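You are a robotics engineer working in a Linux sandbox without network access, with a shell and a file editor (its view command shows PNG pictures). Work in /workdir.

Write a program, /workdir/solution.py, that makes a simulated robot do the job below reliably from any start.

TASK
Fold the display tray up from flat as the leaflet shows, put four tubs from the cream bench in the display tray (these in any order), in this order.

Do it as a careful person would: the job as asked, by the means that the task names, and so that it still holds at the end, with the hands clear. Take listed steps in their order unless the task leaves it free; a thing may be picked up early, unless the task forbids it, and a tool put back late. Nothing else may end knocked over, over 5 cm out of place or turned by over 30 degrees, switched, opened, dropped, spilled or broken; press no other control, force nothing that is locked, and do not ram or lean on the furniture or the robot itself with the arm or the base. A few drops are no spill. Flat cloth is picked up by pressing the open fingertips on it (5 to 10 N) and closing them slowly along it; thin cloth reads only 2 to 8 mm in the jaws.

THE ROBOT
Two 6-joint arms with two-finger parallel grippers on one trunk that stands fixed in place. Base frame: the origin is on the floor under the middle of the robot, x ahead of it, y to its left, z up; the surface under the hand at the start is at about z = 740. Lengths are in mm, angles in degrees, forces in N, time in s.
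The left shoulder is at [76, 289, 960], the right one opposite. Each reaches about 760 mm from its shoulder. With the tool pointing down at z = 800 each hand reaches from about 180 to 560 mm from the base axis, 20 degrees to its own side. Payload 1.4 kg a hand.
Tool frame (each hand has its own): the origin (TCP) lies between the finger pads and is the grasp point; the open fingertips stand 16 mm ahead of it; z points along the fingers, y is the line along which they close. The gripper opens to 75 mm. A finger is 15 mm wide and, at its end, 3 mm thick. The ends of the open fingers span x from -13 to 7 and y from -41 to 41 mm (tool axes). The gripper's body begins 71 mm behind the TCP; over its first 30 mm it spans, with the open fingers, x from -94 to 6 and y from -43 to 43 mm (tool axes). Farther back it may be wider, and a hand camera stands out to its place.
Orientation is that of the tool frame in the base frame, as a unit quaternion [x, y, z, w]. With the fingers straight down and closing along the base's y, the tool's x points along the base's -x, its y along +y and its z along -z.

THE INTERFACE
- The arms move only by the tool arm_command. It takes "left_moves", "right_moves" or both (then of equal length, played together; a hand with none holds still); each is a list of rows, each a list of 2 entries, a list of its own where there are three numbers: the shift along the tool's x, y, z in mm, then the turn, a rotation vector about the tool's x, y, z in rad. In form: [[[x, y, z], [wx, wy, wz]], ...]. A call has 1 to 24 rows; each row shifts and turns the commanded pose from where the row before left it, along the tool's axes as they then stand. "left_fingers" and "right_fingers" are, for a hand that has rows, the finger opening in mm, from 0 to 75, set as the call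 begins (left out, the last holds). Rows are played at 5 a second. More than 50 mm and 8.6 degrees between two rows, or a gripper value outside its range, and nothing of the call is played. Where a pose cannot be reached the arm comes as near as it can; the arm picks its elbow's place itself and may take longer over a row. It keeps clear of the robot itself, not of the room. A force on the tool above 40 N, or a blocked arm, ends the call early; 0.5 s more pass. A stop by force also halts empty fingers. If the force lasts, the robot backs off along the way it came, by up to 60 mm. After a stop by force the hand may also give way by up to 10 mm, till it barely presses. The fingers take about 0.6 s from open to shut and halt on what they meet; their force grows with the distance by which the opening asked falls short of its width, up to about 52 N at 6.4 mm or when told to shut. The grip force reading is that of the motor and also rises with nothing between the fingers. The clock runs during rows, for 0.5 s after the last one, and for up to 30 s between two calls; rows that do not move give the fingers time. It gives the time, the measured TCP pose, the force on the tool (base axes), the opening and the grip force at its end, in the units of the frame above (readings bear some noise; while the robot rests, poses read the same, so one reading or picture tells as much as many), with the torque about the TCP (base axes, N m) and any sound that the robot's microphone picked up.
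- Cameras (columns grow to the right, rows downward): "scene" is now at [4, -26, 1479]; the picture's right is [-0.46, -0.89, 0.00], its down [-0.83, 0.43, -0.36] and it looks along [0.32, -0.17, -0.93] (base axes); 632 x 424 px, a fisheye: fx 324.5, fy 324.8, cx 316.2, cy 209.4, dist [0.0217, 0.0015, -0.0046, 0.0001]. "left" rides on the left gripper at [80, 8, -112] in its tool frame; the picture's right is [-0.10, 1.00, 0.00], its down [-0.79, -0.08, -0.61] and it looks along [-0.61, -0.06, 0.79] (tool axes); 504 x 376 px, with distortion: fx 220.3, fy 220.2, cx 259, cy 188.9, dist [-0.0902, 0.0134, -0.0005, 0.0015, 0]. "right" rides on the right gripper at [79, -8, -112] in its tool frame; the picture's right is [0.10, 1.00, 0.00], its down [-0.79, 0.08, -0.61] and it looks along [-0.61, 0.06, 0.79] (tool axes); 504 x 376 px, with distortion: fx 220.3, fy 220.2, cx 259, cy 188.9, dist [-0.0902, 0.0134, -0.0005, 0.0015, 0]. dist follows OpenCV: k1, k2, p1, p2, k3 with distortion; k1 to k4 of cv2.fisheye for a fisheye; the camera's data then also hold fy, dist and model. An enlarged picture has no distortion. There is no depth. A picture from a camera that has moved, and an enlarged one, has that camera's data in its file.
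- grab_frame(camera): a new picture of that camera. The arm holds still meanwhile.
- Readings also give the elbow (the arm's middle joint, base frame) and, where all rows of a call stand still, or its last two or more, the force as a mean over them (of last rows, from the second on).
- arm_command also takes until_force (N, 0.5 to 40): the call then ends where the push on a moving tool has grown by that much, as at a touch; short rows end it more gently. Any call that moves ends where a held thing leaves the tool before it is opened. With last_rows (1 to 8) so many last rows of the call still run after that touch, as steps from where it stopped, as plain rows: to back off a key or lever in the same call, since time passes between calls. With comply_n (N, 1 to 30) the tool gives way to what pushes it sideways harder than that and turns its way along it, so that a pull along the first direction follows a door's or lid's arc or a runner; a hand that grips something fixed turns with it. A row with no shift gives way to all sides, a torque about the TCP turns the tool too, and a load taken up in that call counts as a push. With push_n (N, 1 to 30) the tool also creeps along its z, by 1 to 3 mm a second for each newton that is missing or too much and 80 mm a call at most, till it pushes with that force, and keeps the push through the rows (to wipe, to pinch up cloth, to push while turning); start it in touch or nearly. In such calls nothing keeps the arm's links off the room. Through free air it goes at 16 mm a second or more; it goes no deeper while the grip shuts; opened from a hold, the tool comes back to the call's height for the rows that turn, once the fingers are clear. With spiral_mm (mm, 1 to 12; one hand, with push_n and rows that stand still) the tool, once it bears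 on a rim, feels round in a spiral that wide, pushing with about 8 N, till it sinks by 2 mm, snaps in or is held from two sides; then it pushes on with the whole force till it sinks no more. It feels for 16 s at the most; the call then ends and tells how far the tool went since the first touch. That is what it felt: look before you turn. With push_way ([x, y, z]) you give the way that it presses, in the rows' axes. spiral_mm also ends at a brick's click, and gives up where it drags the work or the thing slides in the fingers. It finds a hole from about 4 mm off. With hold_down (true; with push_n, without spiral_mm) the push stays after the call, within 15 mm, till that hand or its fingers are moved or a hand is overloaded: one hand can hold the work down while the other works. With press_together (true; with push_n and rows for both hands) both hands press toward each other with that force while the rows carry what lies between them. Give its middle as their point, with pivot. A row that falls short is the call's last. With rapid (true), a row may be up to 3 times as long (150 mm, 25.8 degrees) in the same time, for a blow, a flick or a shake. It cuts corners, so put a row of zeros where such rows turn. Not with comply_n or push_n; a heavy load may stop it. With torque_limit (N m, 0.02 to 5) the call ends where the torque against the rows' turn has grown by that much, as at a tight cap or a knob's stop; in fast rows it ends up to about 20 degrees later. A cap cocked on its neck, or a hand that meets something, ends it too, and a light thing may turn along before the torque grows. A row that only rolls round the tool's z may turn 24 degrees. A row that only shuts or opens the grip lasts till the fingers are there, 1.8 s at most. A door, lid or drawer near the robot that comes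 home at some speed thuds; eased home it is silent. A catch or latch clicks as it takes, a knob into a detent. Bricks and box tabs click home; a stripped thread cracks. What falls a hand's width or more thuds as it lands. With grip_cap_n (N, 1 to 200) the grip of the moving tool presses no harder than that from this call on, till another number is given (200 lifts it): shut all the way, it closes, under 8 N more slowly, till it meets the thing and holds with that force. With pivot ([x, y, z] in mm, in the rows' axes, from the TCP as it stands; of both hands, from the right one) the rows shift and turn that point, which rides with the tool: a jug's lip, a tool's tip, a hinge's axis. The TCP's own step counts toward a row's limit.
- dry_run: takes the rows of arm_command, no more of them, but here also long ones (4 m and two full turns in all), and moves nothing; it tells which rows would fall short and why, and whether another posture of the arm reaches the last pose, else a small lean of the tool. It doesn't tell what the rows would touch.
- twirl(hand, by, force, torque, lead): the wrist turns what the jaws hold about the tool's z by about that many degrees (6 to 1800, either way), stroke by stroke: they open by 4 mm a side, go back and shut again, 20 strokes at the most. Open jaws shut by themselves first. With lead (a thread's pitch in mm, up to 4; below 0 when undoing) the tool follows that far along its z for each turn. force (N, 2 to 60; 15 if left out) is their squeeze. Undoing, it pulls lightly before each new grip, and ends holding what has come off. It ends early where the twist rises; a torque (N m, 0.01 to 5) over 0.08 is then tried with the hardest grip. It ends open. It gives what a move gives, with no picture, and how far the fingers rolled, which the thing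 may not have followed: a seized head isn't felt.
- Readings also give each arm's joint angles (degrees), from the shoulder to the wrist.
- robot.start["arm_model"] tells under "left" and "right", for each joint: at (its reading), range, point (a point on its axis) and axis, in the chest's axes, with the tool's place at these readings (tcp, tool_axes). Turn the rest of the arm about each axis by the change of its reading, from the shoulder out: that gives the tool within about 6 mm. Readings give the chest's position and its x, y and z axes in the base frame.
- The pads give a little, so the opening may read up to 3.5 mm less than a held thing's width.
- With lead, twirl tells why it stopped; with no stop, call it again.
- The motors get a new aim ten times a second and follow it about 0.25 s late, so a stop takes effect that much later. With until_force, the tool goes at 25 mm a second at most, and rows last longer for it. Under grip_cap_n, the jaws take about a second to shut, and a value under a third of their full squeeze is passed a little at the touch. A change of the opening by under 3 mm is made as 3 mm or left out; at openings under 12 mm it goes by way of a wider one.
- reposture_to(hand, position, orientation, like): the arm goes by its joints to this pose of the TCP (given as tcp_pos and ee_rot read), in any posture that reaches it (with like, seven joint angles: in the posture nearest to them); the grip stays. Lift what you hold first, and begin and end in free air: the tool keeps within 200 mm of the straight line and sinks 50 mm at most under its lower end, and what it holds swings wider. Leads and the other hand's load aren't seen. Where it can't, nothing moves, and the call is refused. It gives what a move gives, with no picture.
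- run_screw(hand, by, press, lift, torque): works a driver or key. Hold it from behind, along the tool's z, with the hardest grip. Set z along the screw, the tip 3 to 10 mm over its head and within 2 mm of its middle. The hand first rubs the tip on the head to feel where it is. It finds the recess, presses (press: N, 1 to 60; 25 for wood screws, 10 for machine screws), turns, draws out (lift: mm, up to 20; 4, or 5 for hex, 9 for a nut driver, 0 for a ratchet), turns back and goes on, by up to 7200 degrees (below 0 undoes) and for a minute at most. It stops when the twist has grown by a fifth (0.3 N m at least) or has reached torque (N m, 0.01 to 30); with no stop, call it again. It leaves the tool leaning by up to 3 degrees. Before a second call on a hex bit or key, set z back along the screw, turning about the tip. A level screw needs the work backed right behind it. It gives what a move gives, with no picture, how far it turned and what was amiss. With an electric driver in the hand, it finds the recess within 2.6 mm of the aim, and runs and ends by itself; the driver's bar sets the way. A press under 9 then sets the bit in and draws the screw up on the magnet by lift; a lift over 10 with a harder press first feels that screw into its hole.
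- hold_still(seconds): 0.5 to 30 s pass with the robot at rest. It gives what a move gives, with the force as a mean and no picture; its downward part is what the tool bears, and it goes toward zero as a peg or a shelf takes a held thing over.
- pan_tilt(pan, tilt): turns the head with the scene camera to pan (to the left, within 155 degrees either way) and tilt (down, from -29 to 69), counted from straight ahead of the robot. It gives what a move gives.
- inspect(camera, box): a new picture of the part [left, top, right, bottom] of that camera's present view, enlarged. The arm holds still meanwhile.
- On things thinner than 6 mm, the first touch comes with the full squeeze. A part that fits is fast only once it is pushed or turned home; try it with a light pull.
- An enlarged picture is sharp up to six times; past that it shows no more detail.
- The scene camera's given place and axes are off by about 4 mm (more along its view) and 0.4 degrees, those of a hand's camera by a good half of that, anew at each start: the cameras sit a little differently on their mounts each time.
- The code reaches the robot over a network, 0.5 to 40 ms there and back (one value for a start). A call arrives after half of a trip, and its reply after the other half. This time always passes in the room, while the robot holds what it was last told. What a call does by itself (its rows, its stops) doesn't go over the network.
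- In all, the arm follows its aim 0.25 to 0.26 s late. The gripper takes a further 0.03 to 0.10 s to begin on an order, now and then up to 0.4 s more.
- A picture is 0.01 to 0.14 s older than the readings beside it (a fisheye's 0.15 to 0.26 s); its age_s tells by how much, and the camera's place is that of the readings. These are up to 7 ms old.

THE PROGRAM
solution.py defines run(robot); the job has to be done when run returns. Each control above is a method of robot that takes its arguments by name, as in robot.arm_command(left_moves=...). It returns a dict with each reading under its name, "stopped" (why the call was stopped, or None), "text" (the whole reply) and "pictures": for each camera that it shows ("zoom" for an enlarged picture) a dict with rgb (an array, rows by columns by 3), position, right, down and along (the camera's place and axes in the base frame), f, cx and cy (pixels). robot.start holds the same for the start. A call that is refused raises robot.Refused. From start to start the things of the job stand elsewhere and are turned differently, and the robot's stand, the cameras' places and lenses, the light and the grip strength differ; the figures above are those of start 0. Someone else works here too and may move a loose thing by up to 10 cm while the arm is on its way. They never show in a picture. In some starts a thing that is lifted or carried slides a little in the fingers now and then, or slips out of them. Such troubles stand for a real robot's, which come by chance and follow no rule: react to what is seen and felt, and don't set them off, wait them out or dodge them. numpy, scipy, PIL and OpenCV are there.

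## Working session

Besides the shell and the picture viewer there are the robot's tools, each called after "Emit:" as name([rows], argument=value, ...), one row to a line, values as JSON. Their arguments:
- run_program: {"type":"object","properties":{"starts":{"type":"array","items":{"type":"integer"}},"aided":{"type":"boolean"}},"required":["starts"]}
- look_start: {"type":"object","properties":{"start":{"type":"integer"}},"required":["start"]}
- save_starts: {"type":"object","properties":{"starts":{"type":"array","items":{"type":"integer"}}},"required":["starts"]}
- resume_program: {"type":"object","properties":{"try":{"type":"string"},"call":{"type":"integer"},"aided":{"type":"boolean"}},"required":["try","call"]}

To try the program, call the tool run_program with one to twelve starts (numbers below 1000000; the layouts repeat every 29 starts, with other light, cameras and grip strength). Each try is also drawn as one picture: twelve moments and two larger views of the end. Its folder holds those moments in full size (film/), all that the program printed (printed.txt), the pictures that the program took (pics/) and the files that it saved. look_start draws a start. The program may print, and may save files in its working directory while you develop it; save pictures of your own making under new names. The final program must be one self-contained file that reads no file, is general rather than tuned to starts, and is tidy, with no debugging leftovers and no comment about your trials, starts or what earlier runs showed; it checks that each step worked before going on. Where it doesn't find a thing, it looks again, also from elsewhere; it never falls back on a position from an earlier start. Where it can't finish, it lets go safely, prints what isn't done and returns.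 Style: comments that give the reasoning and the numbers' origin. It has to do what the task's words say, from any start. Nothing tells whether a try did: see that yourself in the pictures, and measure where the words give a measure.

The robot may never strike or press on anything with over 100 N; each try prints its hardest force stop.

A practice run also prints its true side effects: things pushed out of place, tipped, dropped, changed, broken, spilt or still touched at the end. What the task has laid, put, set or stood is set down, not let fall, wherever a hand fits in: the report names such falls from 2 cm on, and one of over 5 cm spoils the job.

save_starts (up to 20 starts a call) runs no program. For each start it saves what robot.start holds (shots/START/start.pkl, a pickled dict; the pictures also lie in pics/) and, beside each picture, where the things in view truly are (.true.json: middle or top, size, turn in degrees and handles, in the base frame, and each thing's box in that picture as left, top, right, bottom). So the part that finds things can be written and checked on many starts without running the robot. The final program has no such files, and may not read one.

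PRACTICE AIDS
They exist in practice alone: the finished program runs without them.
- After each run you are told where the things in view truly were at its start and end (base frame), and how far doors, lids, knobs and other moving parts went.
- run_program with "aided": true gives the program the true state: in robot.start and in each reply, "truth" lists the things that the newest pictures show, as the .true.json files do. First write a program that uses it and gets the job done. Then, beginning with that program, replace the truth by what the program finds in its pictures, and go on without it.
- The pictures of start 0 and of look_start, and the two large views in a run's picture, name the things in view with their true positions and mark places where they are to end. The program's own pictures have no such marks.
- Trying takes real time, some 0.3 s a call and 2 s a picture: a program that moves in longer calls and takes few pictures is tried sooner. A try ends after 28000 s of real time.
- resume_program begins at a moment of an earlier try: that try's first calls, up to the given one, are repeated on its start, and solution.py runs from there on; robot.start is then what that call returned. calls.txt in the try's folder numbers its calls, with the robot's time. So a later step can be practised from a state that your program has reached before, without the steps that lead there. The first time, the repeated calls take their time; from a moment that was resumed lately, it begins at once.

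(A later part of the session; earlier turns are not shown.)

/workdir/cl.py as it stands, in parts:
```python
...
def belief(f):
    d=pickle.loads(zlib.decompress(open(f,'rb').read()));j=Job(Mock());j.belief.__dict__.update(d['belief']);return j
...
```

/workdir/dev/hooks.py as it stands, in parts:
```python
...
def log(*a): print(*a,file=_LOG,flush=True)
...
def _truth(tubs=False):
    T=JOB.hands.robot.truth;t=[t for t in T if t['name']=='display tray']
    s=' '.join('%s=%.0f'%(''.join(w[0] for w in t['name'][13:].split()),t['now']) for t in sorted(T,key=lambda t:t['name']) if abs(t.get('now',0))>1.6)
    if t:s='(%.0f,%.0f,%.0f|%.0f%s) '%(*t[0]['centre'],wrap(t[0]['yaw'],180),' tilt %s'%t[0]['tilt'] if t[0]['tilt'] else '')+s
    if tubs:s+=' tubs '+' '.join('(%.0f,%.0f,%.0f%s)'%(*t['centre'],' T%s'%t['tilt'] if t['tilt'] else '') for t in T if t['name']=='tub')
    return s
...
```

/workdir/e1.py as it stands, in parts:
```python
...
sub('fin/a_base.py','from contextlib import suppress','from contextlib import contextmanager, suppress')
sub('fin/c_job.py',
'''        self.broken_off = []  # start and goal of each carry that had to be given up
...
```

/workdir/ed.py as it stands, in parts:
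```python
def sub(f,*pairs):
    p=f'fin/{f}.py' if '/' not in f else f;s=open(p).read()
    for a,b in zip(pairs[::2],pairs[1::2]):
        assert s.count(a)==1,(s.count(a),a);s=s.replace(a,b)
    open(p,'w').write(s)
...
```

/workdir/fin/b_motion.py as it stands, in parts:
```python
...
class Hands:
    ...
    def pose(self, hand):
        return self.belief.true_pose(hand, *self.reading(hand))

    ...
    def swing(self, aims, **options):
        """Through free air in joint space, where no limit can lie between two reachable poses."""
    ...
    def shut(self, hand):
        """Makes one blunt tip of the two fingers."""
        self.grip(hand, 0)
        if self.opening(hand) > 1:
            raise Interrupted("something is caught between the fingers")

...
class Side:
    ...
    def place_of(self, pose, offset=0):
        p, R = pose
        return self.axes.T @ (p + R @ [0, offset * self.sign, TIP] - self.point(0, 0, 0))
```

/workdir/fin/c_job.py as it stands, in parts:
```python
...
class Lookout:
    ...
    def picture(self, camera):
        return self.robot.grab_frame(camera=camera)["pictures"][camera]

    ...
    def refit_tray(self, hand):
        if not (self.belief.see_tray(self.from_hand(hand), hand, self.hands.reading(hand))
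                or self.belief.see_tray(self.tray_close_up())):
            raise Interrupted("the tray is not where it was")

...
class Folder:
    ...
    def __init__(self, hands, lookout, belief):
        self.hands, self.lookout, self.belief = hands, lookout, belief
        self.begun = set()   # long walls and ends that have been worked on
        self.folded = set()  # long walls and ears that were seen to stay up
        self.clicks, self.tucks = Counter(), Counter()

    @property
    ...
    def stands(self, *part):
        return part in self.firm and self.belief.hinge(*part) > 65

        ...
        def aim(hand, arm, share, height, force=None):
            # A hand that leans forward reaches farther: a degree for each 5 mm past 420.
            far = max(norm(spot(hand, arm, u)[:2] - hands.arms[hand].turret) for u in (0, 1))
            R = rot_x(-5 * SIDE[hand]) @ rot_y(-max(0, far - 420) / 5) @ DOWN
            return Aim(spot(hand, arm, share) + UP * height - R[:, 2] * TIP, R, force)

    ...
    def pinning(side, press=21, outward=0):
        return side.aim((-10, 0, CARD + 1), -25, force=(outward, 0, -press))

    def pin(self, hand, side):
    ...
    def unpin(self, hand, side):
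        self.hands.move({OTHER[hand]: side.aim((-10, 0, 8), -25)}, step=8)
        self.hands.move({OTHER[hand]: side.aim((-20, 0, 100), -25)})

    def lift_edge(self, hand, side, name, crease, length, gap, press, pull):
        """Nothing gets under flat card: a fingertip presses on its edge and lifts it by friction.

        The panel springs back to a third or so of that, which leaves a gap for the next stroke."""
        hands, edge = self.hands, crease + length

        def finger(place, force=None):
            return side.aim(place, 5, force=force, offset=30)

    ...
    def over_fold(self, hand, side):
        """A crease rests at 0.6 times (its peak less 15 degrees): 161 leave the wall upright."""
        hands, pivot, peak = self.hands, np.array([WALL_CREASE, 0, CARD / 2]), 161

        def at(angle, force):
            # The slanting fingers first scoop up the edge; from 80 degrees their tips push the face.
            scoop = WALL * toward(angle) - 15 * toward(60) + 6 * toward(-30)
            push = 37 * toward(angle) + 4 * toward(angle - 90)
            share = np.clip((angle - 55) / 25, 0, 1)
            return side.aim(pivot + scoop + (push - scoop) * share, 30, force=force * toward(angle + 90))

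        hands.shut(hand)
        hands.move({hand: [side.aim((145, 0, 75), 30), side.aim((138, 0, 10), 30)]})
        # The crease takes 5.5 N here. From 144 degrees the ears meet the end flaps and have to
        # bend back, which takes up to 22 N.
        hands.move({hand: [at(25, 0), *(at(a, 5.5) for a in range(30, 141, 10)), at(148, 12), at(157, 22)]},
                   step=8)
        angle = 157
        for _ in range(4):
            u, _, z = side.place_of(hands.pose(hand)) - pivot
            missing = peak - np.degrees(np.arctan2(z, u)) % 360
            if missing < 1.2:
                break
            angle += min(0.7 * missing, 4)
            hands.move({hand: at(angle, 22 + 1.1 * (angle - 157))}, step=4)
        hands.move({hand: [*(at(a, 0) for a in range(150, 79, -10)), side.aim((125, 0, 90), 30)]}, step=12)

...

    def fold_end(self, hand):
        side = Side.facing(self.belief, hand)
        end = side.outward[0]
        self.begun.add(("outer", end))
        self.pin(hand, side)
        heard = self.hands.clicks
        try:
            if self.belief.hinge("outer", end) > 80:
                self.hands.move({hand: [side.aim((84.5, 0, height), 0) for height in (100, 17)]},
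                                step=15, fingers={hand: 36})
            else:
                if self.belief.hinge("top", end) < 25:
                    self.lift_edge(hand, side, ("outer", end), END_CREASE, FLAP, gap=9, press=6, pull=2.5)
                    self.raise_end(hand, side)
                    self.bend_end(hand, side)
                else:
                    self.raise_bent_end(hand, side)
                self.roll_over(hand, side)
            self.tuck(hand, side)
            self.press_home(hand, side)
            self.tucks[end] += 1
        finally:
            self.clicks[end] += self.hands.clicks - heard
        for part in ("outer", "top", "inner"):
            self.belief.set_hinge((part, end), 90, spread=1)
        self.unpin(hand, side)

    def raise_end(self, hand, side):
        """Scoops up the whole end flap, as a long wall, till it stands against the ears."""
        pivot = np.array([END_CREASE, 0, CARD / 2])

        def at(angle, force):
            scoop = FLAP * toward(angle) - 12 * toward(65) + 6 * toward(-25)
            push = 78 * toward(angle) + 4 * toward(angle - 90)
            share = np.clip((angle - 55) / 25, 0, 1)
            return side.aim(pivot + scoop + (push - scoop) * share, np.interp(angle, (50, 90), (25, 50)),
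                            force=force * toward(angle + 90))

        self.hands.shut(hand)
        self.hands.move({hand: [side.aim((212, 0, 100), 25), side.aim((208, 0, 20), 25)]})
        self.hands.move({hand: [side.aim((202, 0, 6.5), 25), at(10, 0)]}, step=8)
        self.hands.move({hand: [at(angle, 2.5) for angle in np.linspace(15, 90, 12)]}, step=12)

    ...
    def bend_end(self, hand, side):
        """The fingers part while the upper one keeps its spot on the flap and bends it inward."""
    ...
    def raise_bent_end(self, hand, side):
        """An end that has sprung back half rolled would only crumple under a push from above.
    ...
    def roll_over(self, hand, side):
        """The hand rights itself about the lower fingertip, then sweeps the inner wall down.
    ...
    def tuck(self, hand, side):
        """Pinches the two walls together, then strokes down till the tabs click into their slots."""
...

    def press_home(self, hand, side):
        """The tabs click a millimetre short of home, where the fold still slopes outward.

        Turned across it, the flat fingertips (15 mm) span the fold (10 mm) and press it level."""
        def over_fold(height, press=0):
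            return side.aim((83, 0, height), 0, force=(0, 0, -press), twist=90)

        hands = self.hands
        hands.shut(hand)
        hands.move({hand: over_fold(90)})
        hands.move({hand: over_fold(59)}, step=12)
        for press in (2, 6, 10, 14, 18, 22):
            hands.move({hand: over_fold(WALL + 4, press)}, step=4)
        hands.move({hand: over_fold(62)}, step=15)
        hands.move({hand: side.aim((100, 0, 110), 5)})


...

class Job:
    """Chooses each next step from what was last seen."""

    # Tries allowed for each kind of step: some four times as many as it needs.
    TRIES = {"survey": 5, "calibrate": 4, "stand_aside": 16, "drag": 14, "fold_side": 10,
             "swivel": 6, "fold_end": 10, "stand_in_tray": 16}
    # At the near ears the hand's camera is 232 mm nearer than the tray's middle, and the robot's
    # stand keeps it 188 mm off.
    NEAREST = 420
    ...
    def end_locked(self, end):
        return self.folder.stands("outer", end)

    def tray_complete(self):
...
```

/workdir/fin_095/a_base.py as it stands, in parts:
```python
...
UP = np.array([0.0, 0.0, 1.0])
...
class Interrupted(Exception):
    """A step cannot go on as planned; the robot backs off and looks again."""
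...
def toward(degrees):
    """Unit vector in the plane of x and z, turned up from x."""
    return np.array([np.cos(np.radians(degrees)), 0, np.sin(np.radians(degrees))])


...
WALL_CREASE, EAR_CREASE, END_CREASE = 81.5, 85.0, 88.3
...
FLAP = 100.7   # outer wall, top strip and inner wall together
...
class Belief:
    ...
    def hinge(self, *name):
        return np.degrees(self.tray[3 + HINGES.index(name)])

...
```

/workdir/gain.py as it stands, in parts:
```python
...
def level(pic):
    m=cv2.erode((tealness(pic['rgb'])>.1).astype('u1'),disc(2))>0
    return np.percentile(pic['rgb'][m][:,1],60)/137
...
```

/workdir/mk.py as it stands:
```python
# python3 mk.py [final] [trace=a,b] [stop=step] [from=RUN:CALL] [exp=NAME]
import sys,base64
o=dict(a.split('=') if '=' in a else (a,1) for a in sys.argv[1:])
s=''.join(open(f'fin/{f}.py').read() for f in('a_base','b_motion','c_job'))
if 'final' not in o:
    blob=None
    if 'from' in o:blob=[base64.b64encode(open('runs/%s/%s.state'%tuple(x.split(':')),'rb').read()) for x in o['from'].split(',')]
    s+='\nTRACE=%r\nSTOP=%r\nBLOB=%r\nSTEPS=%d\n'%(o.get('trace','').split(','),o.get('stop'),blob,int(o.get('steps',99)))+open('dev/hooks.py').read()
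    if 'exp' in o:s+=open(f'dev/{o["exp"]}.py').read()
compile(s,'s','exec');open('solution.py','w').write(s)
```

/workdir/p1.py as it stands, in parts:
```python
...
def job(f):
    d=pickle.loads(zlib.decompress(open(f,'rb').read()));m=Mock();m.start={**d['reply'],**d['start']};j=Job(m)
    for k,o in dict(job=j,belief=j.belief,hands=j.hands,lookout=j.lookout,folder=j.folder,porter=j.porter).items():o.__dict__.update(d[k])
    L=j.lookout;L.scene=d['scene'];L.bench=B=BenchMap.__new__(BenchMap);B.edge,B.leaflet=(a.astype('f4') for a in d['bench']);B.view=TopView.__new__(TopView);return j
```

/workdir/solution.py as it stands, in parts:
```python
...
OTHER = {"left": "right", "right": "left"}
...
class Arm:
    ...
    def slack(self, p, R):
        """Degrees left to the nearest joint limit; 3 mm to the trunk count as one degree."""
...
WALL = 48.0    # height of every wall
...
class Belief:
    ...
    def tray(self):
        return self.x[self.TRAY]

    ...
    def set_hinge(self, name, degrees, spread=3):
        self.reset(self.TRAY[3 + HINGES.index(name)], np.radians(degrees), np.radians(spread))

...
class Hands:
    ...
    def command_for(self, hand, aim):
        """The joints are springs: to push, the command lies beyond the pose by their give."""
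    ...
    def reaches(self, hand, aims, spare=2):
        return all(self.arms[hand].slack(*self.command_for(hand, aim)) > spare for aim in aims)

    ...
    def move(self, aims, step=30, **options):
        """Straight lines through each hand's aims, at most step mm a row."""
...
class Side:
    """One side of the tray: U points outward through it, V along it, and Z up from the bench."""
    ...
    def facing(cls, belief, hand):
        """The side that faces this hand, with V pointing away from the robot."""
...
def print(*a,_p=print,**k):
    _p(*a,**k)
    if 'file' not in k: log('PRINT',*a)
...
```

View /workdir/runs/096_start40030/mont0.png

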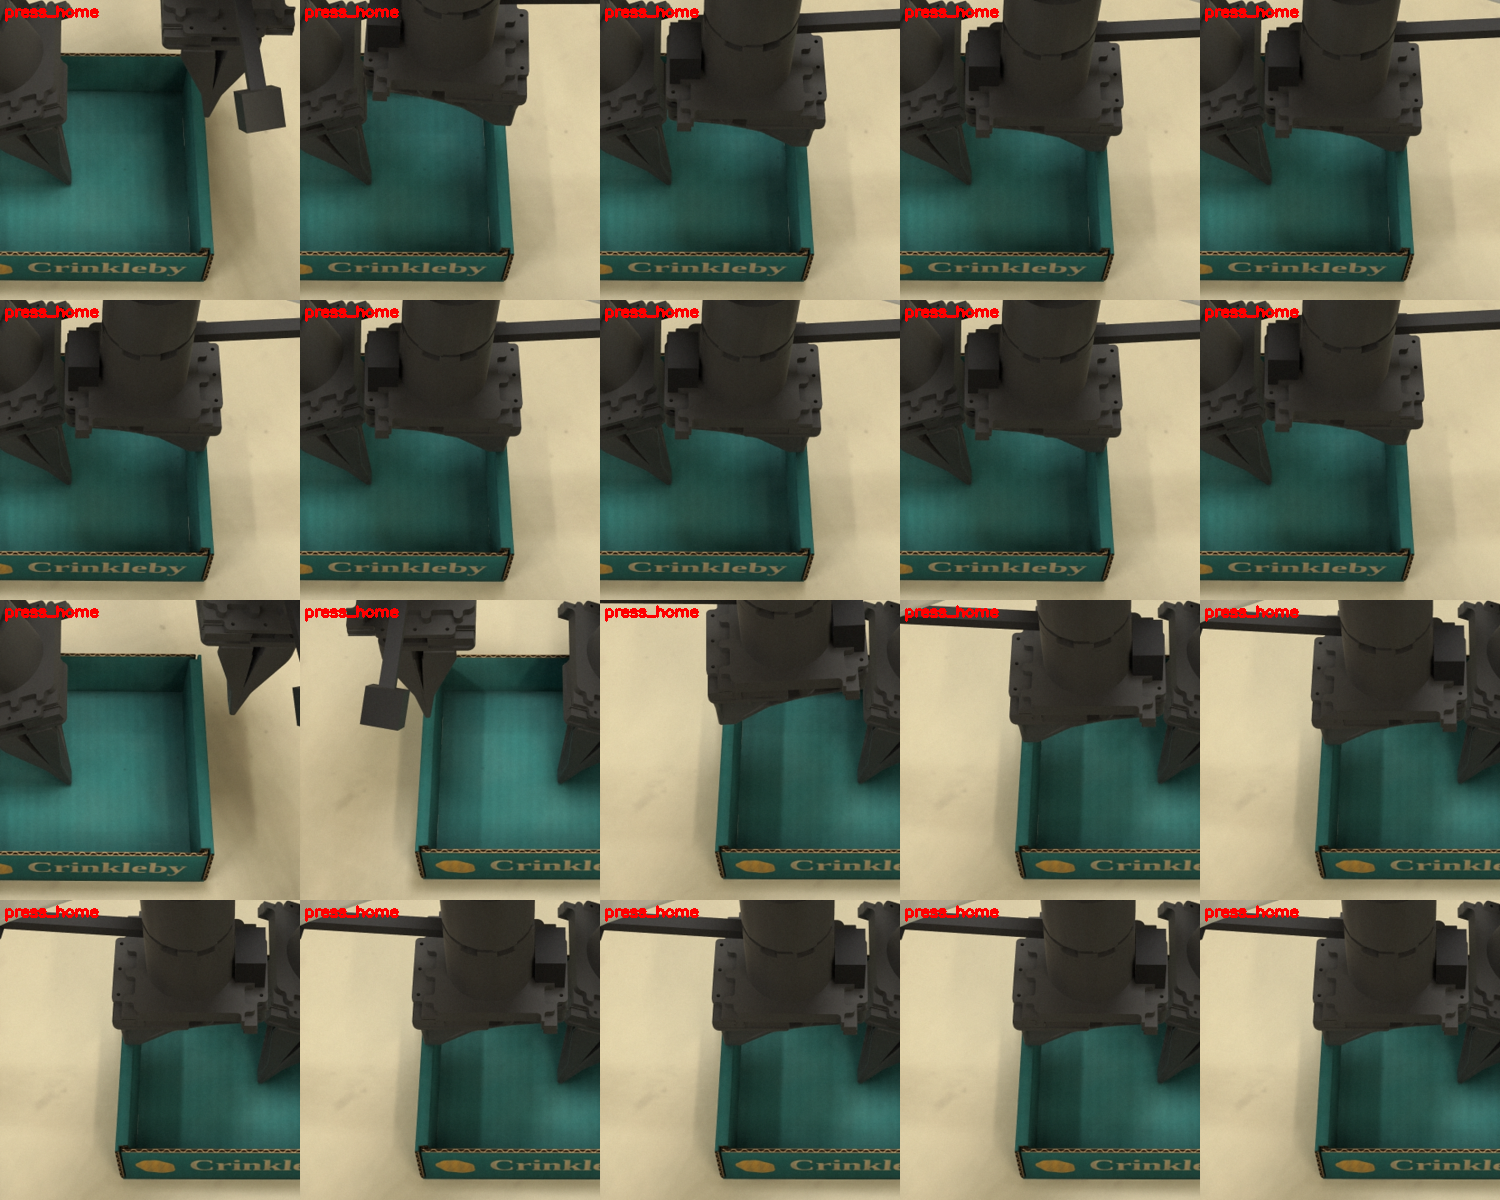

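```bash
cd /workdir && python3 - <<'E'
from ed import *
sub('fin/c_job.py','''        for press in (2, 6, 10, 14, 18, 22):
            hands.move({hand: over_fold(WALL + 4, press)}, step=4)
        hands.move({hand: over_fold(62)}, step=15)
        hands.move({hand: side.aim((100, 0, 110), 5)})
''','''        hands.move({hand: [over_fold(WALL + 4, press) for press in (2, 6, 10, 14, 18, 18)]}, step=4)
        hands.move({hand: [over_fold(62), over_fold(100)]}, step=15)
''',
'''        hands.move({hand: over_fold(90)})
''','''        hands.move({hand: over_fold(100)})
''',
'''        Turned across it, the flat fingertips (15 mm) span the fold (10 mm) and press it level."""''',
'''        Turned across it, the flat fingertips (15 mm) span the fold (10 mm). It gives from 12 N
        on and is level at 18 N, when the outer wall takes the rest."""''',
'''            self.press_home(hand, side)
            self.tucks[end] += 1
''','''            self.tucks[end] += 1
''',
'''            self.belief.set_hinge((part, end), 90, spread=1)
        self.unpin(hand, side)
''','''            self.belief.set_hinge((part, end), 90, spread=1)
        self.unpin(hand, side)
        self.press_home(hand, side)
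''',
'''        self.hands.move({OTHER[hand]: side.aim((-20, 0, 100), -25)})''','''        self.hands.move({OTHER[hand]: side.aim((-50, 0, 100), -25)})''')
E
cat p1.py; grep -n "unpin" fin/c_job.py; grep -n "def park" -A22 fin/c_job.py; python3 mk.py
cat > t5.py <<'E'
from p1 import *
import solution as S, numpy as np, itertools
j=job('runs/095_start40030/208.state');b=j.belief;H=j.hands
bad=0;n=0;worst=99
for x,y,yaw in itertools.product((400,430,460,475,505),(-105,-75,-30,0,30,75,105),(-12,0,12)):
    b.tray[0:2]=(x,y);b.tray[2]=np.radians(90+yaw)
    for h in S.HANDS:
        s=S.Side.facing(b,h)
        base=H.reaches(h,[s.aim((84,0,100),0),s.aim((84.5,0,17),0)],0)
        aims=[s.aim((83,0,100),0,twist=t) for t in range(0,91,15)]+[s.aim((83,0,52),0,force=(0,0,-18),twist=90)]
        sl=min(H.arms[h].slack(*H.command_for(h,a)) for a in aims)
        s2=H.arms[S.OTHER[h]].slack(*H.command_for(S.OTHER[h],s.aim((-50,0,100),-25)))
        n+=1
        if base and (sl<1 or s2<1):bad+=1;print(x,y,yaw,h,round(sl,1),round(s2,1))
print(bad,n)
E
python3 t5.py | tail -30
```

```text
exec(open('cl.py').read().split("if __name__=='__main__':\n    fs")[0])
def job(f):
    d=pickle.loads(zlib.decompress(open(f,'rb').read()));m=Mock();m.start={**d['reply'],**d['start']};j=Job(m)
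    for k,o in dict(job=j,belief=j.belief,hands=j.hands,lookout=j.lookout,folder=j.folder,porter=j.porter).items():o.__dict__.update(d[k])
    L=j.lookout;L.scene=d['scene'];L.bench=B=BenchMap.__new__(BenchMap);B.edge,B.leaflet=(a.astype('f4') for a in d['bench']);B.view=TopView.__new__(TopView);return j
572:    def unpin(self, hand, side):
634:        self.unpin(hand, side)
732:        self.unpin(hand, side)
73:    def park(self, place=VIEWS[0][1]):
74-        self.hands.swing({hand: Aim(np.multiply(place, [1.0, SIDE[hand], 1]), DOWN) for hand in HANDS})
75-
76-    def survey(self, begun, firm):
77-        """Looks for the tray and all four tubs, from one view after another till they are seen.
78-
79-        Begun are the long walls and ends that have been worked on, and firm those that are up."""
80-        self.tubs, self.filled, tray_seen = [], [], False
81-        complete = {("outer", -1), ("outer", 1)} <= firm
82-        for gaze, place in self.VIEWS:
83-            self.park(place)
84-            if gaze != self.gaze:
85-                self.gaze = gaze
86-                self.robot.pan_tilt(pan=gaze[0], tilt=gaze[1])
87-                self.robot.hold_still(seconds=0.5)
88-            self.scene = self.picture("scene")
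89-            if tray_seen:
90-                self.locate_tubs(complete)
91-            elif self.locate_tray(begun, firm, least=0.3 if complete else 0.45):
92-                tray_seen = True
93-                self.locate_tubs(complete)
94-                if complete:
95-                    self.look_into_tray()
0 210
```

```bash
cd /workdir && python3 - <<'E'
from ed import *
sub('fin/c_job.py','''        self.clicks, self.tucks = Counter(), Counter()
''','''        self.seated = set()  # ends that have been pressed home
        self.clicks, self.tucks = Counter(), Counter()
''',
'''        end = side.outward[0]
        self.begun.add(("outer", end))
        self.pin(hand, side)
''','''        end = side.outward[0]
        self.seated.discard(end)
        if not self.stands("outer", end):
            self.close_end(hand, side, end)
        self.press_home(hand, side)
        self.seated.add(end)

    def close_end(self, hand, side, end):
        self.begun.add(("outer", end))
        self.pin(hand, side)
''',
'''        self.unpin(hand, side)
        self.press_home(hand, side)
''','''        self.unpin(hand, side)
''',
'''        hands.shut(hand)
        hands.move({hand: over_fold(100)})
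''','''        hands.shut(hand)
        hands.swing({hand: over_fold(110)})
''',
'''        hands.move({hand: [over_fold(62), over_fold(100)]}, step=15)
''','''        if side.place_of(hands.pose(hand))[2] < WALL - 5:  # with nothing under them they sink by 10 mm
            raise Interrupted("the fingertips missed the fold")
        hands.move({hand: [over_fold(62), over_fold(110)]}, step=15)
''',
'''        return self.folder.stands("outer", end)
''','''        return self.folder.stands("outer", end) and end in self.folder.seated
''')
E
awk 'length>110' fin/*.py; python3 - <<'E'
s=open('/workdir/fin/c_job.py').read()
i=s.index('    def fold_end');j=s.index('    def raise_end');print(s[i:j])
i=s.index('    def press_home');j=s.index('class Job');print(s[i:j])
E
python3 mk.py from=095_start40035:$(grep -m1 "STEP.*fold_end" runs/095_start40035/log.txt | cut -d' ' -f2) stop=stand_in_tray; grep "STEP.*fold_end" runs/095_start40035/log.txt runs/095_start40032/log.txt
```

```text
    def fold_end(self, hand):
        side = Side.facing(self.belief, hand)
        end = side.outward[0]
        self.seated.discard(end)
        if not self.stands("outer", end):
            self.close_end(hand, side, end)
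        self.press_home(hand, side)
        self.seated.add(end)

    def close_end(self, hand, side, end):
        self.begun.add(("outer", end))
        self.pin(hand, side)
        heard = self.hands.clicks
        try:
            if self.belief.hinge("outer", end) > 80:
                self.hands.move({hand: [side.aim((84.5, 0, height), 0) for height in (100, 17)]},
                                step=15, fingers={hand: 36})
            else:
                if self.belief.hinge("top", end) < 25:
                    self.lift_edge(hand, side, ("outer", end), END_CREASE, FLAP, gap=9, press=6, pull=2.5)
                    self.raise_end(hand, side)
                    self.bend_end(hand, side)
                else:
                    self.raise_bent_end(hand, side)
                self.roll_over(hand, side)
            self.tuck(hand, side)
            self.tucks[end] += 1
        finally:
            self.clicks[end] += self.hands.clicks - heard
        for part in ("outer", "top", "inner"):
            self.belief.set_hinge((part, end), 90, spread=1)
        self.unpin(hand, side)


    def press_home(self, hand, side):
        """The tabs click a millimetre short of home, where the fold still slopes outward.

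        Turned across it, the flat fingertips (15 mm) span the fold (10 mm). It gives from 12 N
        on and is level at 18 N, when the outer wall takes the rest."""
        def over_fold(height, press=0):
            return side.aim((83, 0, height), 0, force=(0, 0, -press), twist=90)

        hands = self.hands
        hands.shut(hand)
        hands.swing({hand: over_fold(110)})
        hands.move({hand: over_fold(59)}, step=12)
        hands.move({hand: [over_fold(WALL + 4, press) for press in (2, 6, 10, 14, 18, 18)]}, step=4)
        if side.place_of(hands.pose(hand))[2] < WALL - 5:  # with nothing under them they sink by 10 mm
            raise Interrupted("the fingertips missed the fold")
        hands.move({hand: [over_fold(62), over_fold(110)]}, step=15)


# ---------------------------------------------------------------- the job


runs/095_start40035/log.txt:STEP 189 t 298 real 551 fold_end right site [430.  75.]
runs/095_start40035/log.txt:STEP 239 t 367 real 682 fold_end left site [430.  75.]
runs/095_start40032/log.txt:STEP 209 t 345 real 619 fold_end right site [470.   0.]
runs/095_start40032/log.txt:STEP 260 t 418 real 746 fold_end left site [470.   0.]
runs/095_start40032/log.txt:STEP 296 t 470 real 831 fold_end left site [470.   0.]
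```

```bash
cd /workdir && python3 - <<'E'
s=open('fin/c_job.py').read()
i=s.index('    def fold_end');j=s.index('    def raise_end')
s=s[:i]+'''    def fold_end(self, hand):
        side = Side.facing(self.belief, hand)
        end, heard = side.outward[0], self.hands.clicks
        self.begun.add(("outer", end))
        self.seated.discard(end)
        try:
            if not self.stands("outer", end):
                self.close_end(hand, side, end)
            self.press_home(hand, side)
            self.seated.add(end)
        finally:
            self.clicks[end] += self.hands.clicks - heard

    def close_end(self, hand, side, end):
        """Goes on from however far the end has been seen to be folded."""
        self.pin(hand, side)
        if self.belief.hinge("outer", end) > 80:
            self.hands.move({hand: [side.aim((84.5, 0, height), 0) for height in (100, 17)]},
                            step=15, fingers={hand: 36})
        else:
            if self.belief.hinge("top", end) < 25:
                self.lift_edge(hand, side, ("outer", end), END_CREASE, FLAP, gap=9, press=6, pull=2.5)
                self.raise_end(hand, side)
                self.bend_end(hand, side)
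            else:
                self.raise_bent_end(hand, side)
            self.roll_over(hand, side)
        self.tuck(hand, side)
        self.tucks[end] += 1
        for part in ("outer", "top", "inner"):
            self.belief.set_hinge((part, end), 90, spread=1)
        self.unpin(hand, side)

'''+s[j:]
open('fin/c_job.py','w').write(s)
E
python3 mk.py from=095_start40035:189,095_start40032:209 stop=stand_in_tray
```

```text
(no output)
```

Emit:
resume_program(try="095_start40035", call=189)

```text
start 40035: the program ran to its end; ended at 452 s after 106 calls; force stops 0; side effects: none; picture: runs/097_start40035/film.png
truly, at the start (base frame, mm): display tray middle [403.0, -2.0, 741.0], turned 68.0 degrees; tub middle [292.0, 317.0, 780.0], turned -66.0 degrees; display tray inside top [399.0, 0.0, 743.0], turned 68.0 degrees; tub middle [468.0, -287.0, 780.0], turned -93.0 degrees; tub middle [276.0, -301.0, 780.0], turned -72.0 degrees; tub middle [265.0, 232.0, 780.0], turned -94.0 degrees; display tray back wall middle [305.0, 39.0, 741.0], turned to 0.0 degrees (shut 90.0, open 0.0); display tray right back ear middle [352.0, 150.0, 741.0], turned to 0.0 degrees (shut 90.0, open 0.0); display tray right outer wall middle [445.0, 102.0, 741.0], turned to 0.0 degrees (shut 90.0, open 0.0); display tray right wall top middle [456.0, 128.0, 741.0], turned to 0.0 degrees (shut 90.0, open 0.0); display tray left wall top middle [349.0, -131.0, 741.0], turned to 0.0 degrees (shut 90.0, open 0.0); display tray left inner wall middle [339.0, -156.0, 741.0], turned to 0.0 degrees (shut 90.0, open 0.0); display tray left outer wall middle [360.0, -106.0, 741.0], turned to 0.0 degrees (shut 90.0, open 0.0); display tray right inner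 wall middle [466.0, 153.0, 741.0], turned to 0.0 degrees (shut 90.0, open 0.0); display tray left back ear middle [260.0, -74.0, 741.0], turned to 0.0 degrees (shut 90.0, open 0.0); display tray left front ear middle [453.0, -154.0, 741.0], turned to 0.0 degrees (shut 90.0, open 0.0)
truly, at the end (base frame, mm): display tray middle [435.0, 80.0, 741.0], turned -90.0 degrees; tub middle [309.0, 434.0, 780.0], turned -18.0 degrees; display tray inside top [439.0, 80.0, 743.0], turned -90.0 degrees; tub middle [419.0, 433.0, 780.0], turned -50.0 degrees; tub middle [276.0, -301.0, 780.0], turned -72.0 degrees; tub middle [468.0, -287.0, 780.0], turned -93.0 degrees; display tray left front ear middle [389.0, 164.0, 765.0], turned to 89.7 degrees (shut 90.0, open 0.0); display tray left wall top middle [434.0, 165.0, 789.0], turned to 92.9 degrees (shut 90.0, open 0.0); display tray left outer wall middle [434.0, 168.0, 766.0], turned to 89.4 degrees (shut 90.0, open 0.0); display tray left inner wall middle [434.0, 161.0, 766.0], turned to 86.3 degrees (shut 90.0, open 0.0); display tray left back ear middle [480.0, 165.0, 765.0], turned to 89.7 degrees (shut 90.0, open 0.0); display tray front wall middle [353.0, 79.0, 766.0], turned to 89.3 degrees (shut 90.0, open 0.0)
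truly, parts that move: display tray back wall turns from 90 (shut) to 0 (open) degrees: 0 at the start, -0.1 to 161.3 on the way, 89.3 at the end; display tray right back ear turns from 90 (shut) to 0 (open) degrees: 0 at the start, -78.8 to 165.8 on the way, 89.6 at the end; display tray right outer wall turns from 90 (shut) to 0 (open) degrees: 0 at the start, 0 to 92.1 on the way, 89.4 at the end; display tray right wall top turns from 90 (shut) to 0 (open) degrees: 0 at the start, 0 to 99.3 on the way, 91.9 at the end; display tray left wall top turns from 90 (shut) to 0 (open) degrees: 0 at the start, 0 to 100 on the way, 92.9 at the end; display tray left inner wall turns from 90 (shut) to 0 (open) degrees: 0 at the start, 0 to 110 on the way, 86.3 at the end; display tray left outer wall turns from 90 (shut) to 0 (open) degrees: 0 at the start, 0 to 90.6 on the way, 89.4 at the end; display tray right inner wall turns from 90 (shut) to 0 (open) degrees: 0 at the start, 0 to 110 on the way, 87.2 at the end
```

Emit:
resume_program(try="095_start40032", call=209)

```text
start 40032: the program ran to its end; ended at 497 s after 100 calls; force stops 0; side effects: none; picture: runs/098_start40032/film.png
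truly, at the start (base frame, mm): display tray middle [518.0, 43.0, 741.0], turned 71.0 degrees; tub middle [495.0, -245.0, 780.0], turned -111.0 degrees; display tray inside top [514.0, 44.0, 743.0], turned 71.0 degrees; tub middle [591.0, -223.0, 780.0], turned -115.0 degrees; tub middle [418.0, 356.0, 780.0], turned -115.0 degrees; tub middle [535.0, 342.0, 780.0], turned -84.0 degrees; display tray right back ear middle [458.0, 191.0, 741.0], turned to 0.0 degrees (shut 90.0, open 0.0); display tray back wall middle [418.0, 76.0, 741.0], turned to 0.0 degrees (shut 90.0, open 0.0); display tray left back ear middle [380.0, -39.0, 741.0], turned to 0.0 degrees (shut 90.0, open 0.0); display tray right outer wall middle [554.0, 149.0, 741.0], turned to 0.0 degrees (shut 90.0, open 0.0); display tray right wall top middle [562.0, 175.0, 741.0], turned to 0.0 degrees (shut 90.0, open 0.0); display tray right inner wall middle [571.0, 201.0, 741.0], turned to 0.0 degrees (shut 90.0, open 0.0); display tray left inner wall middle [465.0, -115.0, 741.0], turned to 0.0 degrees (shut 90.0, open 0.0); display tray left wall top middle [473.0, -90.0, 741.0], turned to 0.0 degrees (shut 90.0, open 0.0); display tray left outer wall middle [482.0, -64.0, 741.0], turned to 0.0 degrees (shut 90.0, open 0.0); display tray right front ear middle [655.0, 125.0, 741.0], turned to 0.0 degrees (shut 90.0, open 0.0)
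truly, at the end (base frame, mm): display tray middle [484.0, -6.0, 741.0], turned 91.0 degrees; tub middle [493.0, -350.0, 780.0], turned -132.0 degrees; display tray inside top [480.0, -6.0, 743.0], turned 91.0 degrees; tub middle [418.0, -413.0, 780.0], turned -137.0 degrees; tub middle [418.0, 356.0, 780.0], turned -115.0 degrees; tub middle [535.0, 342.0, 780.0], turned -84.0 degrees; display tray left back ear middle [441.0, -92.0, 765.0], turned to 89.7 degrees (shut 90.0, open 0.0)
truly, parts that move: display tray right back ear turns from 90 (shut) to 0 (open) degrees: 0 at the start, -78.4 to 161.7 on the way, 89.7 at the end; display tray back wall turns from 90 (shut) to 0 (open) degrees: 0 at the start, -0.1 to 161.1 on the way, 89.3 at the end; display tray left back ear turns from 90 (shut) to 0 (open) degrees: 0 at the start, -78.4 to 159.4 on the way, 89.7 at the end; display tray right outer wall turns from 90 (shut) to 0 (open) degrees: 0 at the start, 0 to 90.5 on the way, 89.4 at the end; display tray right wall top turns from 90 (shut) to 0 (open) degrees: 0 at the start, -0.6 to 99.9 on the way, 91.1 at the end; display tray right inner wall turns from 90 (shut) to 0 (open) degrees: 0 at the start, -0.4 to 109.7 on the way, 88 at the end; display tray left inner wall turns from 90 (shut) to 0 (open) degrees: 0 at the start, 0 to 113.4 on the way, 87.9 at the end; display tray left wall top turns from 90 (shut) to 0 (open) degrees: 0 at the start, 0 to 99.3 on the way, 91.3 at the end
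```

```bash
cd /workdir && python3 - <<'E'
s=open('/workdir/fin/c_job.py').read()
i=s.index('    def lift_edge');j=s.index('    def ',i+10);print(s[i:j])
E
for r in 095_start40032 094_start40015 094_start40018; do echo $r; awk '/STEP.*fold_end left/{n++} n>=1' runs/$r/log.txt | grep -E "STEP|lift_edge| pin |see left" | head -44 | cut -c1-125 | grep -vE "w 60" ; done | head -100
```

```text
    def lift_edge(self, hand, side, name, crease, length, gap, press, pull):
        """Nothing gets under flat card: a fingertip presses on its edge and lifts it by friction.

        The panel springs back to a third or so of that, which leaves a gap for the next stroke."""
        hands, edge = self.hands, crease + length

    
095_start40032
STEP 260 t 418 real 746 fold_end left site [470.   0.]
 261   422 pin         r [ 9.4 -3.2 94.9] L [25  5] e [-0.7 -3.3 -0. ] F [ 2 -6  0] w 0.0 41.7
 264   424 pin         r [11.9 -7.4 10.2] L [25  4] e [ 1.9 -7.2 -2. ] F [ 2 -7  1] w 0.0 41.3
 265   426 pin         r [ 11.4 -10.9  -0.3] L [25  3] e [-25.7   5.1  27.7] F [ 1 -1 26] w 0.0 41.2
   see left True q 0.58 m 6 [475.5 -10.4] -89.4 [87 84 91 88 79 86 89 90 90  0  0  0] | T 
 271   435 lift_edge   l [154.1  -4.7   6. ] L [5 4] e [25.9 -2.9  0.4] F [12 -5  9] w 61.3 5.0
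 271   435 lift_edge   r [ 7.1 -6.1  2.3] L [26  4] e [-21.8   9.4  27.5] F [ 3  3 22] w 0.0 41.1
 273   439 lift_edge   r [ 9.8 -7.3  1.1] L [26  4] e [-27.1   8.4  29. ] F [ 0  2 21] w 0.0 41.8
   see left True q 0.67 m 6 [474.9 -10.8] -89.5 [87 84 91 88 79 86 89 90 90  2  0  0] | T 
 279   446 lift_edge   l [154.2  -4.4   5.8] L [5 4] e [25.9 -2.6  0.2] F [10  2 11] w 61.3 4.2
 279   446 lift_edge   r [ 6.5 -5.8  2.3] L [26  4] e [-19.7   9.6  26.5] F [ 4  4 23] w 0.0 41.1
 281   450 lift_edge   r [ 9.2 -7.5  0.7] L [26  4] e [-27.7   8.2  28.7] F [ 1  2 22] w 0.0 41.4
   see left True q 0.68 m 6 [474.6 -10.9] -89.5 [87 84 91 88 78 86 89 90 90  2  0  0] | T 
 287   457 lift_edge   l [154.6  -4.8   5.6] L [5 4] e [26.3 -3.   0.1] F [11 -5 10] w 61.3 4.7
 287   457 lift_edge   r [ 5.9 -4.6  3.1] L [26  5] e [-17.6  10.7  26.3] F [ 5  3 20] w 0.0 40.9
 289   461 lift_edge   r [ 9.  -7.6  0.7] L [26  4] e [-27.9   8.   28.7] F [ 1  4 22] w 0.0 41.4
   see left True q 0.67 m 3 [474.6 -11. ] -89.5 [87 84 91 88 78 86 89 90 90  2  0  0] | T 
STEP 296 t 470 real 831 fold_end left site [470.   0.]
 297   474 pin         r [10.3 -1.6 95.2] L [25  4] e [ 0.3 -1.6  0.1] F [ 3 -5  0] w 0.0 41.6
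 300   476 pin         r [11.5 -6.  12. ] L [25  4] e [ 1.6 -5.9 -0.1] F [1 0 1] w 0.0 41.6
 301   478 pin         r [ 11.9 -10.4   0. ] L [25  3] e [-25.1   5.3  27.3] F [ 1  0 25] w 0.0 41.9
   see left True q 0.59 m 4 [471.3 -14.4] -89.4 [87 84 91 88 79 86 89 90 90  1 -1  0] | T 
 307   487 lift_edge   l [154.6  -4.6   5.7] L [5 4] e [26.2 -3.1  0. ] F [11 -5  8] w 61.3 4.1
 307   487 lift_edge   r [ 7.3 -6.5  2. ] L [26  4] e [-21.4   8.5  26.4] F [ 3  3 22] w 0.0 41.0
094_start40015
STEP 274 t 415 real 817 fold_end left site [440.   0.]
 275   419 pin         r [10.  -0.5 93. ] L [25  0] e [-0.  -0.5 -1.9] F [ 2 -6 -1] w 0.0 44.1
 278   421 pin         r [10.3 -3.9 12.2] L [25 -1] e [ 0.3 -3.7  0.3] F [ 0 -1  1] w 0.0 43.7
 279   423 pin         r [10.2 -4.1 -1.3] L [25 -1] e [-23.   -0.6  22.8] F [ 2 -2 26] w 0.0 43.9
   see left True q 0.51 m 2 [446.7  -7.1] -87.7 [86 83 87 87 85 84 89 90 90  0  0  0] | T 
 285   432 lift_edge   r [ 8.2 -3.6  0.7] L [25 -1] e [-16.9  -0.6  22.1] F [ 4 -3 26] w 0.0 44.0
 287   435 lift_edge   r [10.9 -4.4 -0.7] L [25 -1] e [-22.2  -0.9  23.3] F [ 0 -1 25] w 0.0 44.0
   see left True q 0.62 m 8 [446.   -7.5] -88.1 [86 83 87 87 85 84 89 90 90  1  0  0] | T 
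 293   442 lift_edge   r [ 7.3 -2.8  1.3] L [26 -1] e [-15.3   0.1  21.6] F [ 6 -1 22] w 0.0 43.8
 295   446 lift_edge   r [ 9.5 -2.2  0.8] L [26 -1] e [-23.5   1.2  24.5] F [ 0 -1 22] w 0.0 44.0
   see left True q 0.60 m 4 [445.8  -7.5] -88.2 [86 83 87 87 85 84 89 90 90  2  0  0] | T 
 301   452 lift_edge   r [ 6.7 -2.7  1.3] L [26 -1] e [-13.2   0.   20.5] F [ 7 -2 22] w 0.0 43.6
 303   456 lift_edge   r [10.1 -1.5  0.2] L [26 -1] e [-23.    1.9  23.9] F [ 0 -1 24] w 0.0 43.8
   see left True q 0.62 m 3 [445.6  -7.6] -88.3 [86 83 87 87 85 84 89 90 90  2  0  0] | T 
STEP 310 t 464 real 928 fold_end left site [440.   0.]
 311   468 pin         r [13.6 -0.4 94.9] L [25  0] e [ 3.5 -0.5  0. ] F [ 1 -7  0] w 0.0 44.4
 314   470 pin         r [12.3 -2.  13.8] L [24 -1] e [ 2.1 -1.8  2. ] F [0 0 2] w 0.0 44.2
 315   472 pin         r [12.9 -3.1 -0.5] L [25 -1] e [-20.4   0.3  23.5] F [ 3 -2 29] w 0.0 43.7
   see left True q 0.51 m 2 [446.9  -9.1] -87.8 [86 84 87 87 85 84 89 90 90  0  0  1] | T 
 321   481 lift_edge   r [10.8 -2.1  1. ] L [25 -1] e [-14.3   0.8  22.3] F [ 7 -3 28] w 0.0 43.7
094_start40018
STEP 268 t 402 real 794 fold_end left site [430.  10.]
 269   406 pin         r [11.6 -1.2 96.1] L [25  0] e [ 1.5 -1.2  1.1] F [ 2 -6  0] w 0.0 43.5
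 272   408 pin         r [12.4 -4.  13.7] L [25 -1] e [ 2.3 -3.8  1.7] F [0 0 3] w 0.0 43.8
 273   410 pin         r [14.4 -5.9 -0.8] L [25 -1] e [-20.4  -0.3  23.1] F [ 1 -1 25] w 0.0 43.2
   see left True q 0.50 m 3 [434.3  -0. ] -87.0 [85 85 86 87 85 82 89 90 90  0  0  0] | T 
 279   418 lift_edge   l [156.6  -1.6   4.2] L [5 0] e [27.  -4.4 -0.7] F [ 9  1 10] w 61.1 3.8
 279   418 lift_edge   r [11.4 -3.5  1.5] L [25 -1] e [-15.1   1.5  22.6] F [ 6 -1 22] w 0.0 42.7
 281   422 lift_edge   r [13.8 -5.3 -0.2] L [25 -1] e [-20.5   0.3  23.5] F [ 1  2 23] w 0.0 43.1
   see left True q 0.58 m 8 [433.7  -0.4] -87.4 [85 85 86 87 85 82 89 90 90  1  0  0] | T 
 287   429 lift_edge   r [10.6 -2.7  1.8] L [25  0] e [-13.4   2.   21.8] F [ 7 -1 21] w 0.0 42.7
 289   432 lift_edge   r [13.3 -3.7  0.5] L [25  0] e [-21.2   1.7  24.3] F [ 1  2 22] w 0.0 42.8
   see left True q 0.58 m 5 [433.4  -0.4] -87.6 [85 85 86 87 85 82 89 90 90  1  0  0] | T 
 295   439 lift_edge   l [155.2  -0.3   4.5] L [5 0] e [25.7 -3.1 -0.5] F [10 -1  9] w 61.1 4.8
 295   439 lift_edge   r [10.5 -2.5  2.1] L [25  0] e [-11.    2.1  21.2] F [ 5  2 21] w 0.0 43.0
 297   443 lift_edge   r [12.7 -2.5  1.2] L [25  0] e [-21.8   2.9  24.9] F [ 1  0 21] w 0.0 42.8
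   see left True q 0.59 m 4 [433.3  -0.5] -87.7 [85 85 86 87 85 82 89 90 90  3  0  0] | T 
STEP 304 t 451 real 900 fold_end left site [430.  10.]
 305   455 pin         r [12.1 -1.5 96.5] L [25  0] e [ 2.1 -1.4  1.5] F [ 1 -6  0] w 0.0 43.0
 308   457 pin         r [11.6 -1.9 14.5] L [25  0] e [ 1.6 -1.9  2.5] F [ 0 -1  3] w 0.0 43.0
 309   459 pin         r [13.6 -6.8 -0.1] L [25 -1] e [-21.   -1.2  23.4] F [ 0  2 26] w 0.0 43.1
   see left True q 0.48 m 2 [431.6  -3.3] -87.3 [85 85 86 87 85 82 90 90 90  0  2  2] | T 
 315   468 lift_edge   l [154.9  -1.6   4.5] L [ 5 -1] e [25.4 -4.5 -0.6] F [10 -6  8] w 61.1 4.1
 315   468 lift_edge   r [10.6 -4.7  1.4] L [25 -1] e [-15.9   0.3  22.1] F [ 4  1 23] w 0.0 42.7
```

```bash
cd /workdir && sed -n '/    def lift_edge/,/    def fold_side/p' fin/c_job.py | head -60; python3 - <<'E'
import glob,re,collections
# passes of lift_edge per attempt, by step kind
C=collections.defaultdict(collections.Counter)
for d in sorted(glob.glob('runs/08[258]_*')+glob.glob('runs/09[145]_*')):
    L=open(d+'/log.txt').read().split('\n');cur=None;n=0;seq=[]
    def flush():
        if cur and n: C[cur][n]+=1
    prev=''
    for l in L:
        if l.startswith('STEP'):
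            flush();w=l.split();cur=w[6]+w[7] if w[6].startswith('fold') else None;n=0
        elif l.startswith('   see') and 'lift_edge' in prev:n+=1
        prev=l if not l.startswith('   no tips') else prev
    flush()
for k,v in C.items():print(k,sorted(v.items()))
E
```

```text
    def lift_edge(self, hand, side, name, crease, length, gap, press, pull):
        """Nothing gets under flat card: a fingertip presses on its edge and lifts it by friction.

        The panel springs back to a third or so of that, which leaves a gap for the next stroke."""
        hands, edge = self.hands, crease + length

        def finger(place, force=None):
            return side.aim(place, 5, force=force, offset=30)

        for attempt in range(4):
            if length * np.sin(np.radians(self.belief.hinge(*name))) > gap:
                return
            if attempt == 3:
                raise Interrupted("the edge of the card does not come up")
            press = max(press, 6 + 2 * attempt)  # more grips better, but curls a flap that has creases
            hands.move({hand: [finger((edge + 5, 0, 70)), finger((edge + 5, 0, 12))]}, fingers={hand: 60})
            hands.move({hand: finger((edge + 3, 0, 1), (0, 0, -5))}, step=5)
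            level = side.place_of(hands.pose(hand), 30)[2]
            hands.move({hand: finger((edge - 1.5, 0, level), (-max(press, 10), 0, -7)),
                        OTHER[hand]: self.pinning(side, outward=press / 2)}, step=5)
            # The finger bends unseen by 0.6 mm per N, so the arc is laid from where it reads.
            touch = np.clip(side.place_of(hands.pose(hand), 30)[0], edge - 11, edge + 2)
            pivot = np.array([touch - length, 0, level])
            # Briskly, since the tip creeps across the 3 mm edge as long as it is loaded.
            hands.move({hand: [finger(pivot + length * toward(a),
                                      min(a / 12, 1) * pull * toward(a + 90) - press * toward(a))
                               for a in np.linspace(0, 56, 9)]}, step=16)
            hands.move({hand: finger(pivot + (length + 18) * toward(46)),
                        OTHER[hand]: self.pinning(side)}, step=12)
            hands.move({hand: side.aim((edge, 0, length + 30), 15)})
            self.belief.set_hinge(name, 15, spread=12)
            self.lookout.refit_tray(hand)

    def fold_side(self, hand):
fold_sideright [(1, 66), (2, 5), (3, 1)]
fold_sideleft [(1, 68), (2, 3), (3, 2)]
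fold_endright [(1, 68), (2, 3), (3, 2)]
fold_endleft [(1, 46), (2, 18), (3, 11)]
```

```bash
cd /workdir && cat > l2.py <<'E'
import glob,re,sys,numpy as np
rows=[]
for d in sorted(sum([glob.glob('runs/%s_*'%p) for p in sys.argv[1:]],[])):
    L=open(d+'/log.txt').read().split('\n');cur=None;buf=[]
    for l in L:
        if l.startswith('STEP'):
            w=l.split();cur=w[7] if w[6]=='fold_end' else None;buf=[];k=0
        elif cur and 'lift_edge' in l and not l.startswith('!!') and 'SNAP' not in l:
            m=re.match(r'\s*\d+\s+\d+ lift_edge\s+(\w) \[(.*?)\] L \[(.*?)\] e \[(.*?)\] F \[(.*?)\] w (\S+) (\S+)',l)
            if m and m.group(1)==cur[0]:buf.append([float(x) for g in (2,5) for x in m.group(g).split()]+[float(m.group(7))])
        elif cur and l.startswith('   see') and len(buf)>=6:
            ang=[int(x) for x in re.findall(r'\[([^\]]*)\]',l)[1].split()][6:]
            a=ang[:3] if ang[3]>80 or (ang[0]<80 and abs(ang[0])>abs(ang[3])) else ang[3:]
            rows.append((d[5:],cur,k,a,np.array(buf)));buf=[];k+=1
if __name__=='__main__':
    np.set_printoptions(precision=1,suppress=True,linewidth=200)
    for hand in('right','left'):
        for ok in(True,False):
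            R=[r for r in rows if r[1]==hand and r[2]==0 and (r[3][0]>5)==ok]
            if not R:continue
            A=np.array([r[4][:6] for r in R]);print(hand,ok,len(R),'angle',np.mean([r[3] for r in R],0))
            for i in (1,2,3):print('   ',i,A[:,i].mean(0),A[:,i].std(0))
E
python3 l2.py 082 085 088 091 094 095
```

```text
right True 68 angle [17.7  0.   0. ]
    1 [162.3  -2.4   4.2   0.9  -1.1  11.6   0.1] [1.1 1.3 0.9 1.  2.6 2.7 0.1]
    2 [154.9  -2.3   4.6  10.3  -1.4  10.    4.1] [1.5 1.3 1.2 1.1 3.5 2.  0.5]
    3 [108.1  -2.   86.4   5.4  -5.1   1.9   1.4] [2.5 1.3 1.7 0.9 1.4 0.9 0.4]
right False 5 angle [1. 0. 0.]
    1 [163.5  -3.6   4.5   1.2  -1.8  15.6   0.1] [0.7 1.4 1.2 0.7 1.5 2.6 0. ]
    2 [155.6  -4.1   5.5   8.8   1.2  11.    4. ] [1.8 1.1 1.9 1.2 3.7 2.9 0.3]
    3 [94.9  1.1 87.1  4.  -5.6  0.   0. ] [2.  0.8 1.9 0.  0.5 0.6 0. ]
left True 45 angle [17.5  0.   0. ]
    1 [162.1  -2.4   4.5   0.9  -0.8  12.6   0.1] [1.1 1.7 0.6 1.1 2.6 2.9 0.1]
    2 [155.7  -2.6   4.9  10.5  -1.5   9.3   4.4] [1.1 1.6 0.7 1.2 3.4 2.3 0.4]
    3 [107.3  -1.9  86.8   4.7  -4.6   1.    1.2] [4.  2.1 1.  1.4 2.3 1.  0.5]
left False 30 angle [ 2.  -0.1  0. ]
    1 [162.2  -2.1   4.5   1.1  -1.2  12.7   0.1] [1.1 1.3 0.5 1.2 2.5 2.5 0.1]
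    2 [155.4  -2.4   5.1  10.1  -1.1   9.2   4.2] [1.3 1.2 0.6 1.1 3.2 1.7 0.4]
    3 [95.6  2.  87.1  2.6 -5.5 -0.1  0.1] [1.9 1.5 1.2 0.8 1.4 0.7 0.1]
```

```bash
cd /workdir && cat > dev/edge.py <<'E'
def experiment(job):
    F=job.folder;hands=job.hands;hand='left'
    side=Side.facing(job.belief,hand);F.pin(hand,side)
    crease,length=END_CREASE,FLAP;edge=crease+length
    V=[dict(),dict(lean=10),dict(lean=15),dict(press=10),dict(pull=1),dict(v=25),dict(v=-25),dict(down=12),dict(keep=4),dict(lean=10,press=10,keep=4)]
    res={}
    for rep in range(3):
      for i,v in enumerate(V):
        lean=v.get('lean',5);press=v.get('press',6);pull=v.get('pull',2.5);dv=v.get('v',0);down=v.get('down',7);keep=v.get('keep',0)
        def finger(place,force=None):return side.aim(np.add(place,(0,dv,0)),lean,force=force,offset=30)
        try:
            hands.move({hand:[finger((edge+5,0,40)),finger((edge+5,0,12))]},fingers={hand:60})
            hands.move({hand:finger((edge+3,0,1),(0,0,-5))},step=5)
            level=side.place_of(hands.pose(hand),30)[2]
            hands.move({hand:finger((edge-1.5,0,level),(-max(press,10),0,-down)),OTHER[hand]:F.pinning(side,outward=press/2)},step=5)
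            touch=np.clip(side.place_of(hands.pose(hand),30)[0],edge-11,edge+2);pivot=np.array([touch-length,0,level])
            hands.move({hand:[finger(pivot+length*toward(a),min(a/12,1)*pull*toward(a+90)-press*toward(a)-(keep*UP if a==0 else 0)) for a in (0,7,14)]},step=16)
            P=side.place_of(hands.pose(hand),30);g=hands.reply[hand+'_grip_force']
            job.lookout.picture(hand)
            T=_truth().split(') ')[-1]
            log('EXP',i,v,'level %.1f touch %.1f'%(level,touch),P,'grip',g,[t for t in T.split() if t[1] in 'oiw' and abs(float(t.split('=')[1]))<60])
            hands.move({hand:finger((edge+12,0,P[2]+5)),OTHER[hand]:F.pinning(side)},step=12)
        except Interrupted as e:log('EXP',i,v,e)
      job.lookout.refit_tray(hand)
E
python3 mk.py from=095_start40032:260,094_start40015:274 exp=edge
```

```text
(no output)
```

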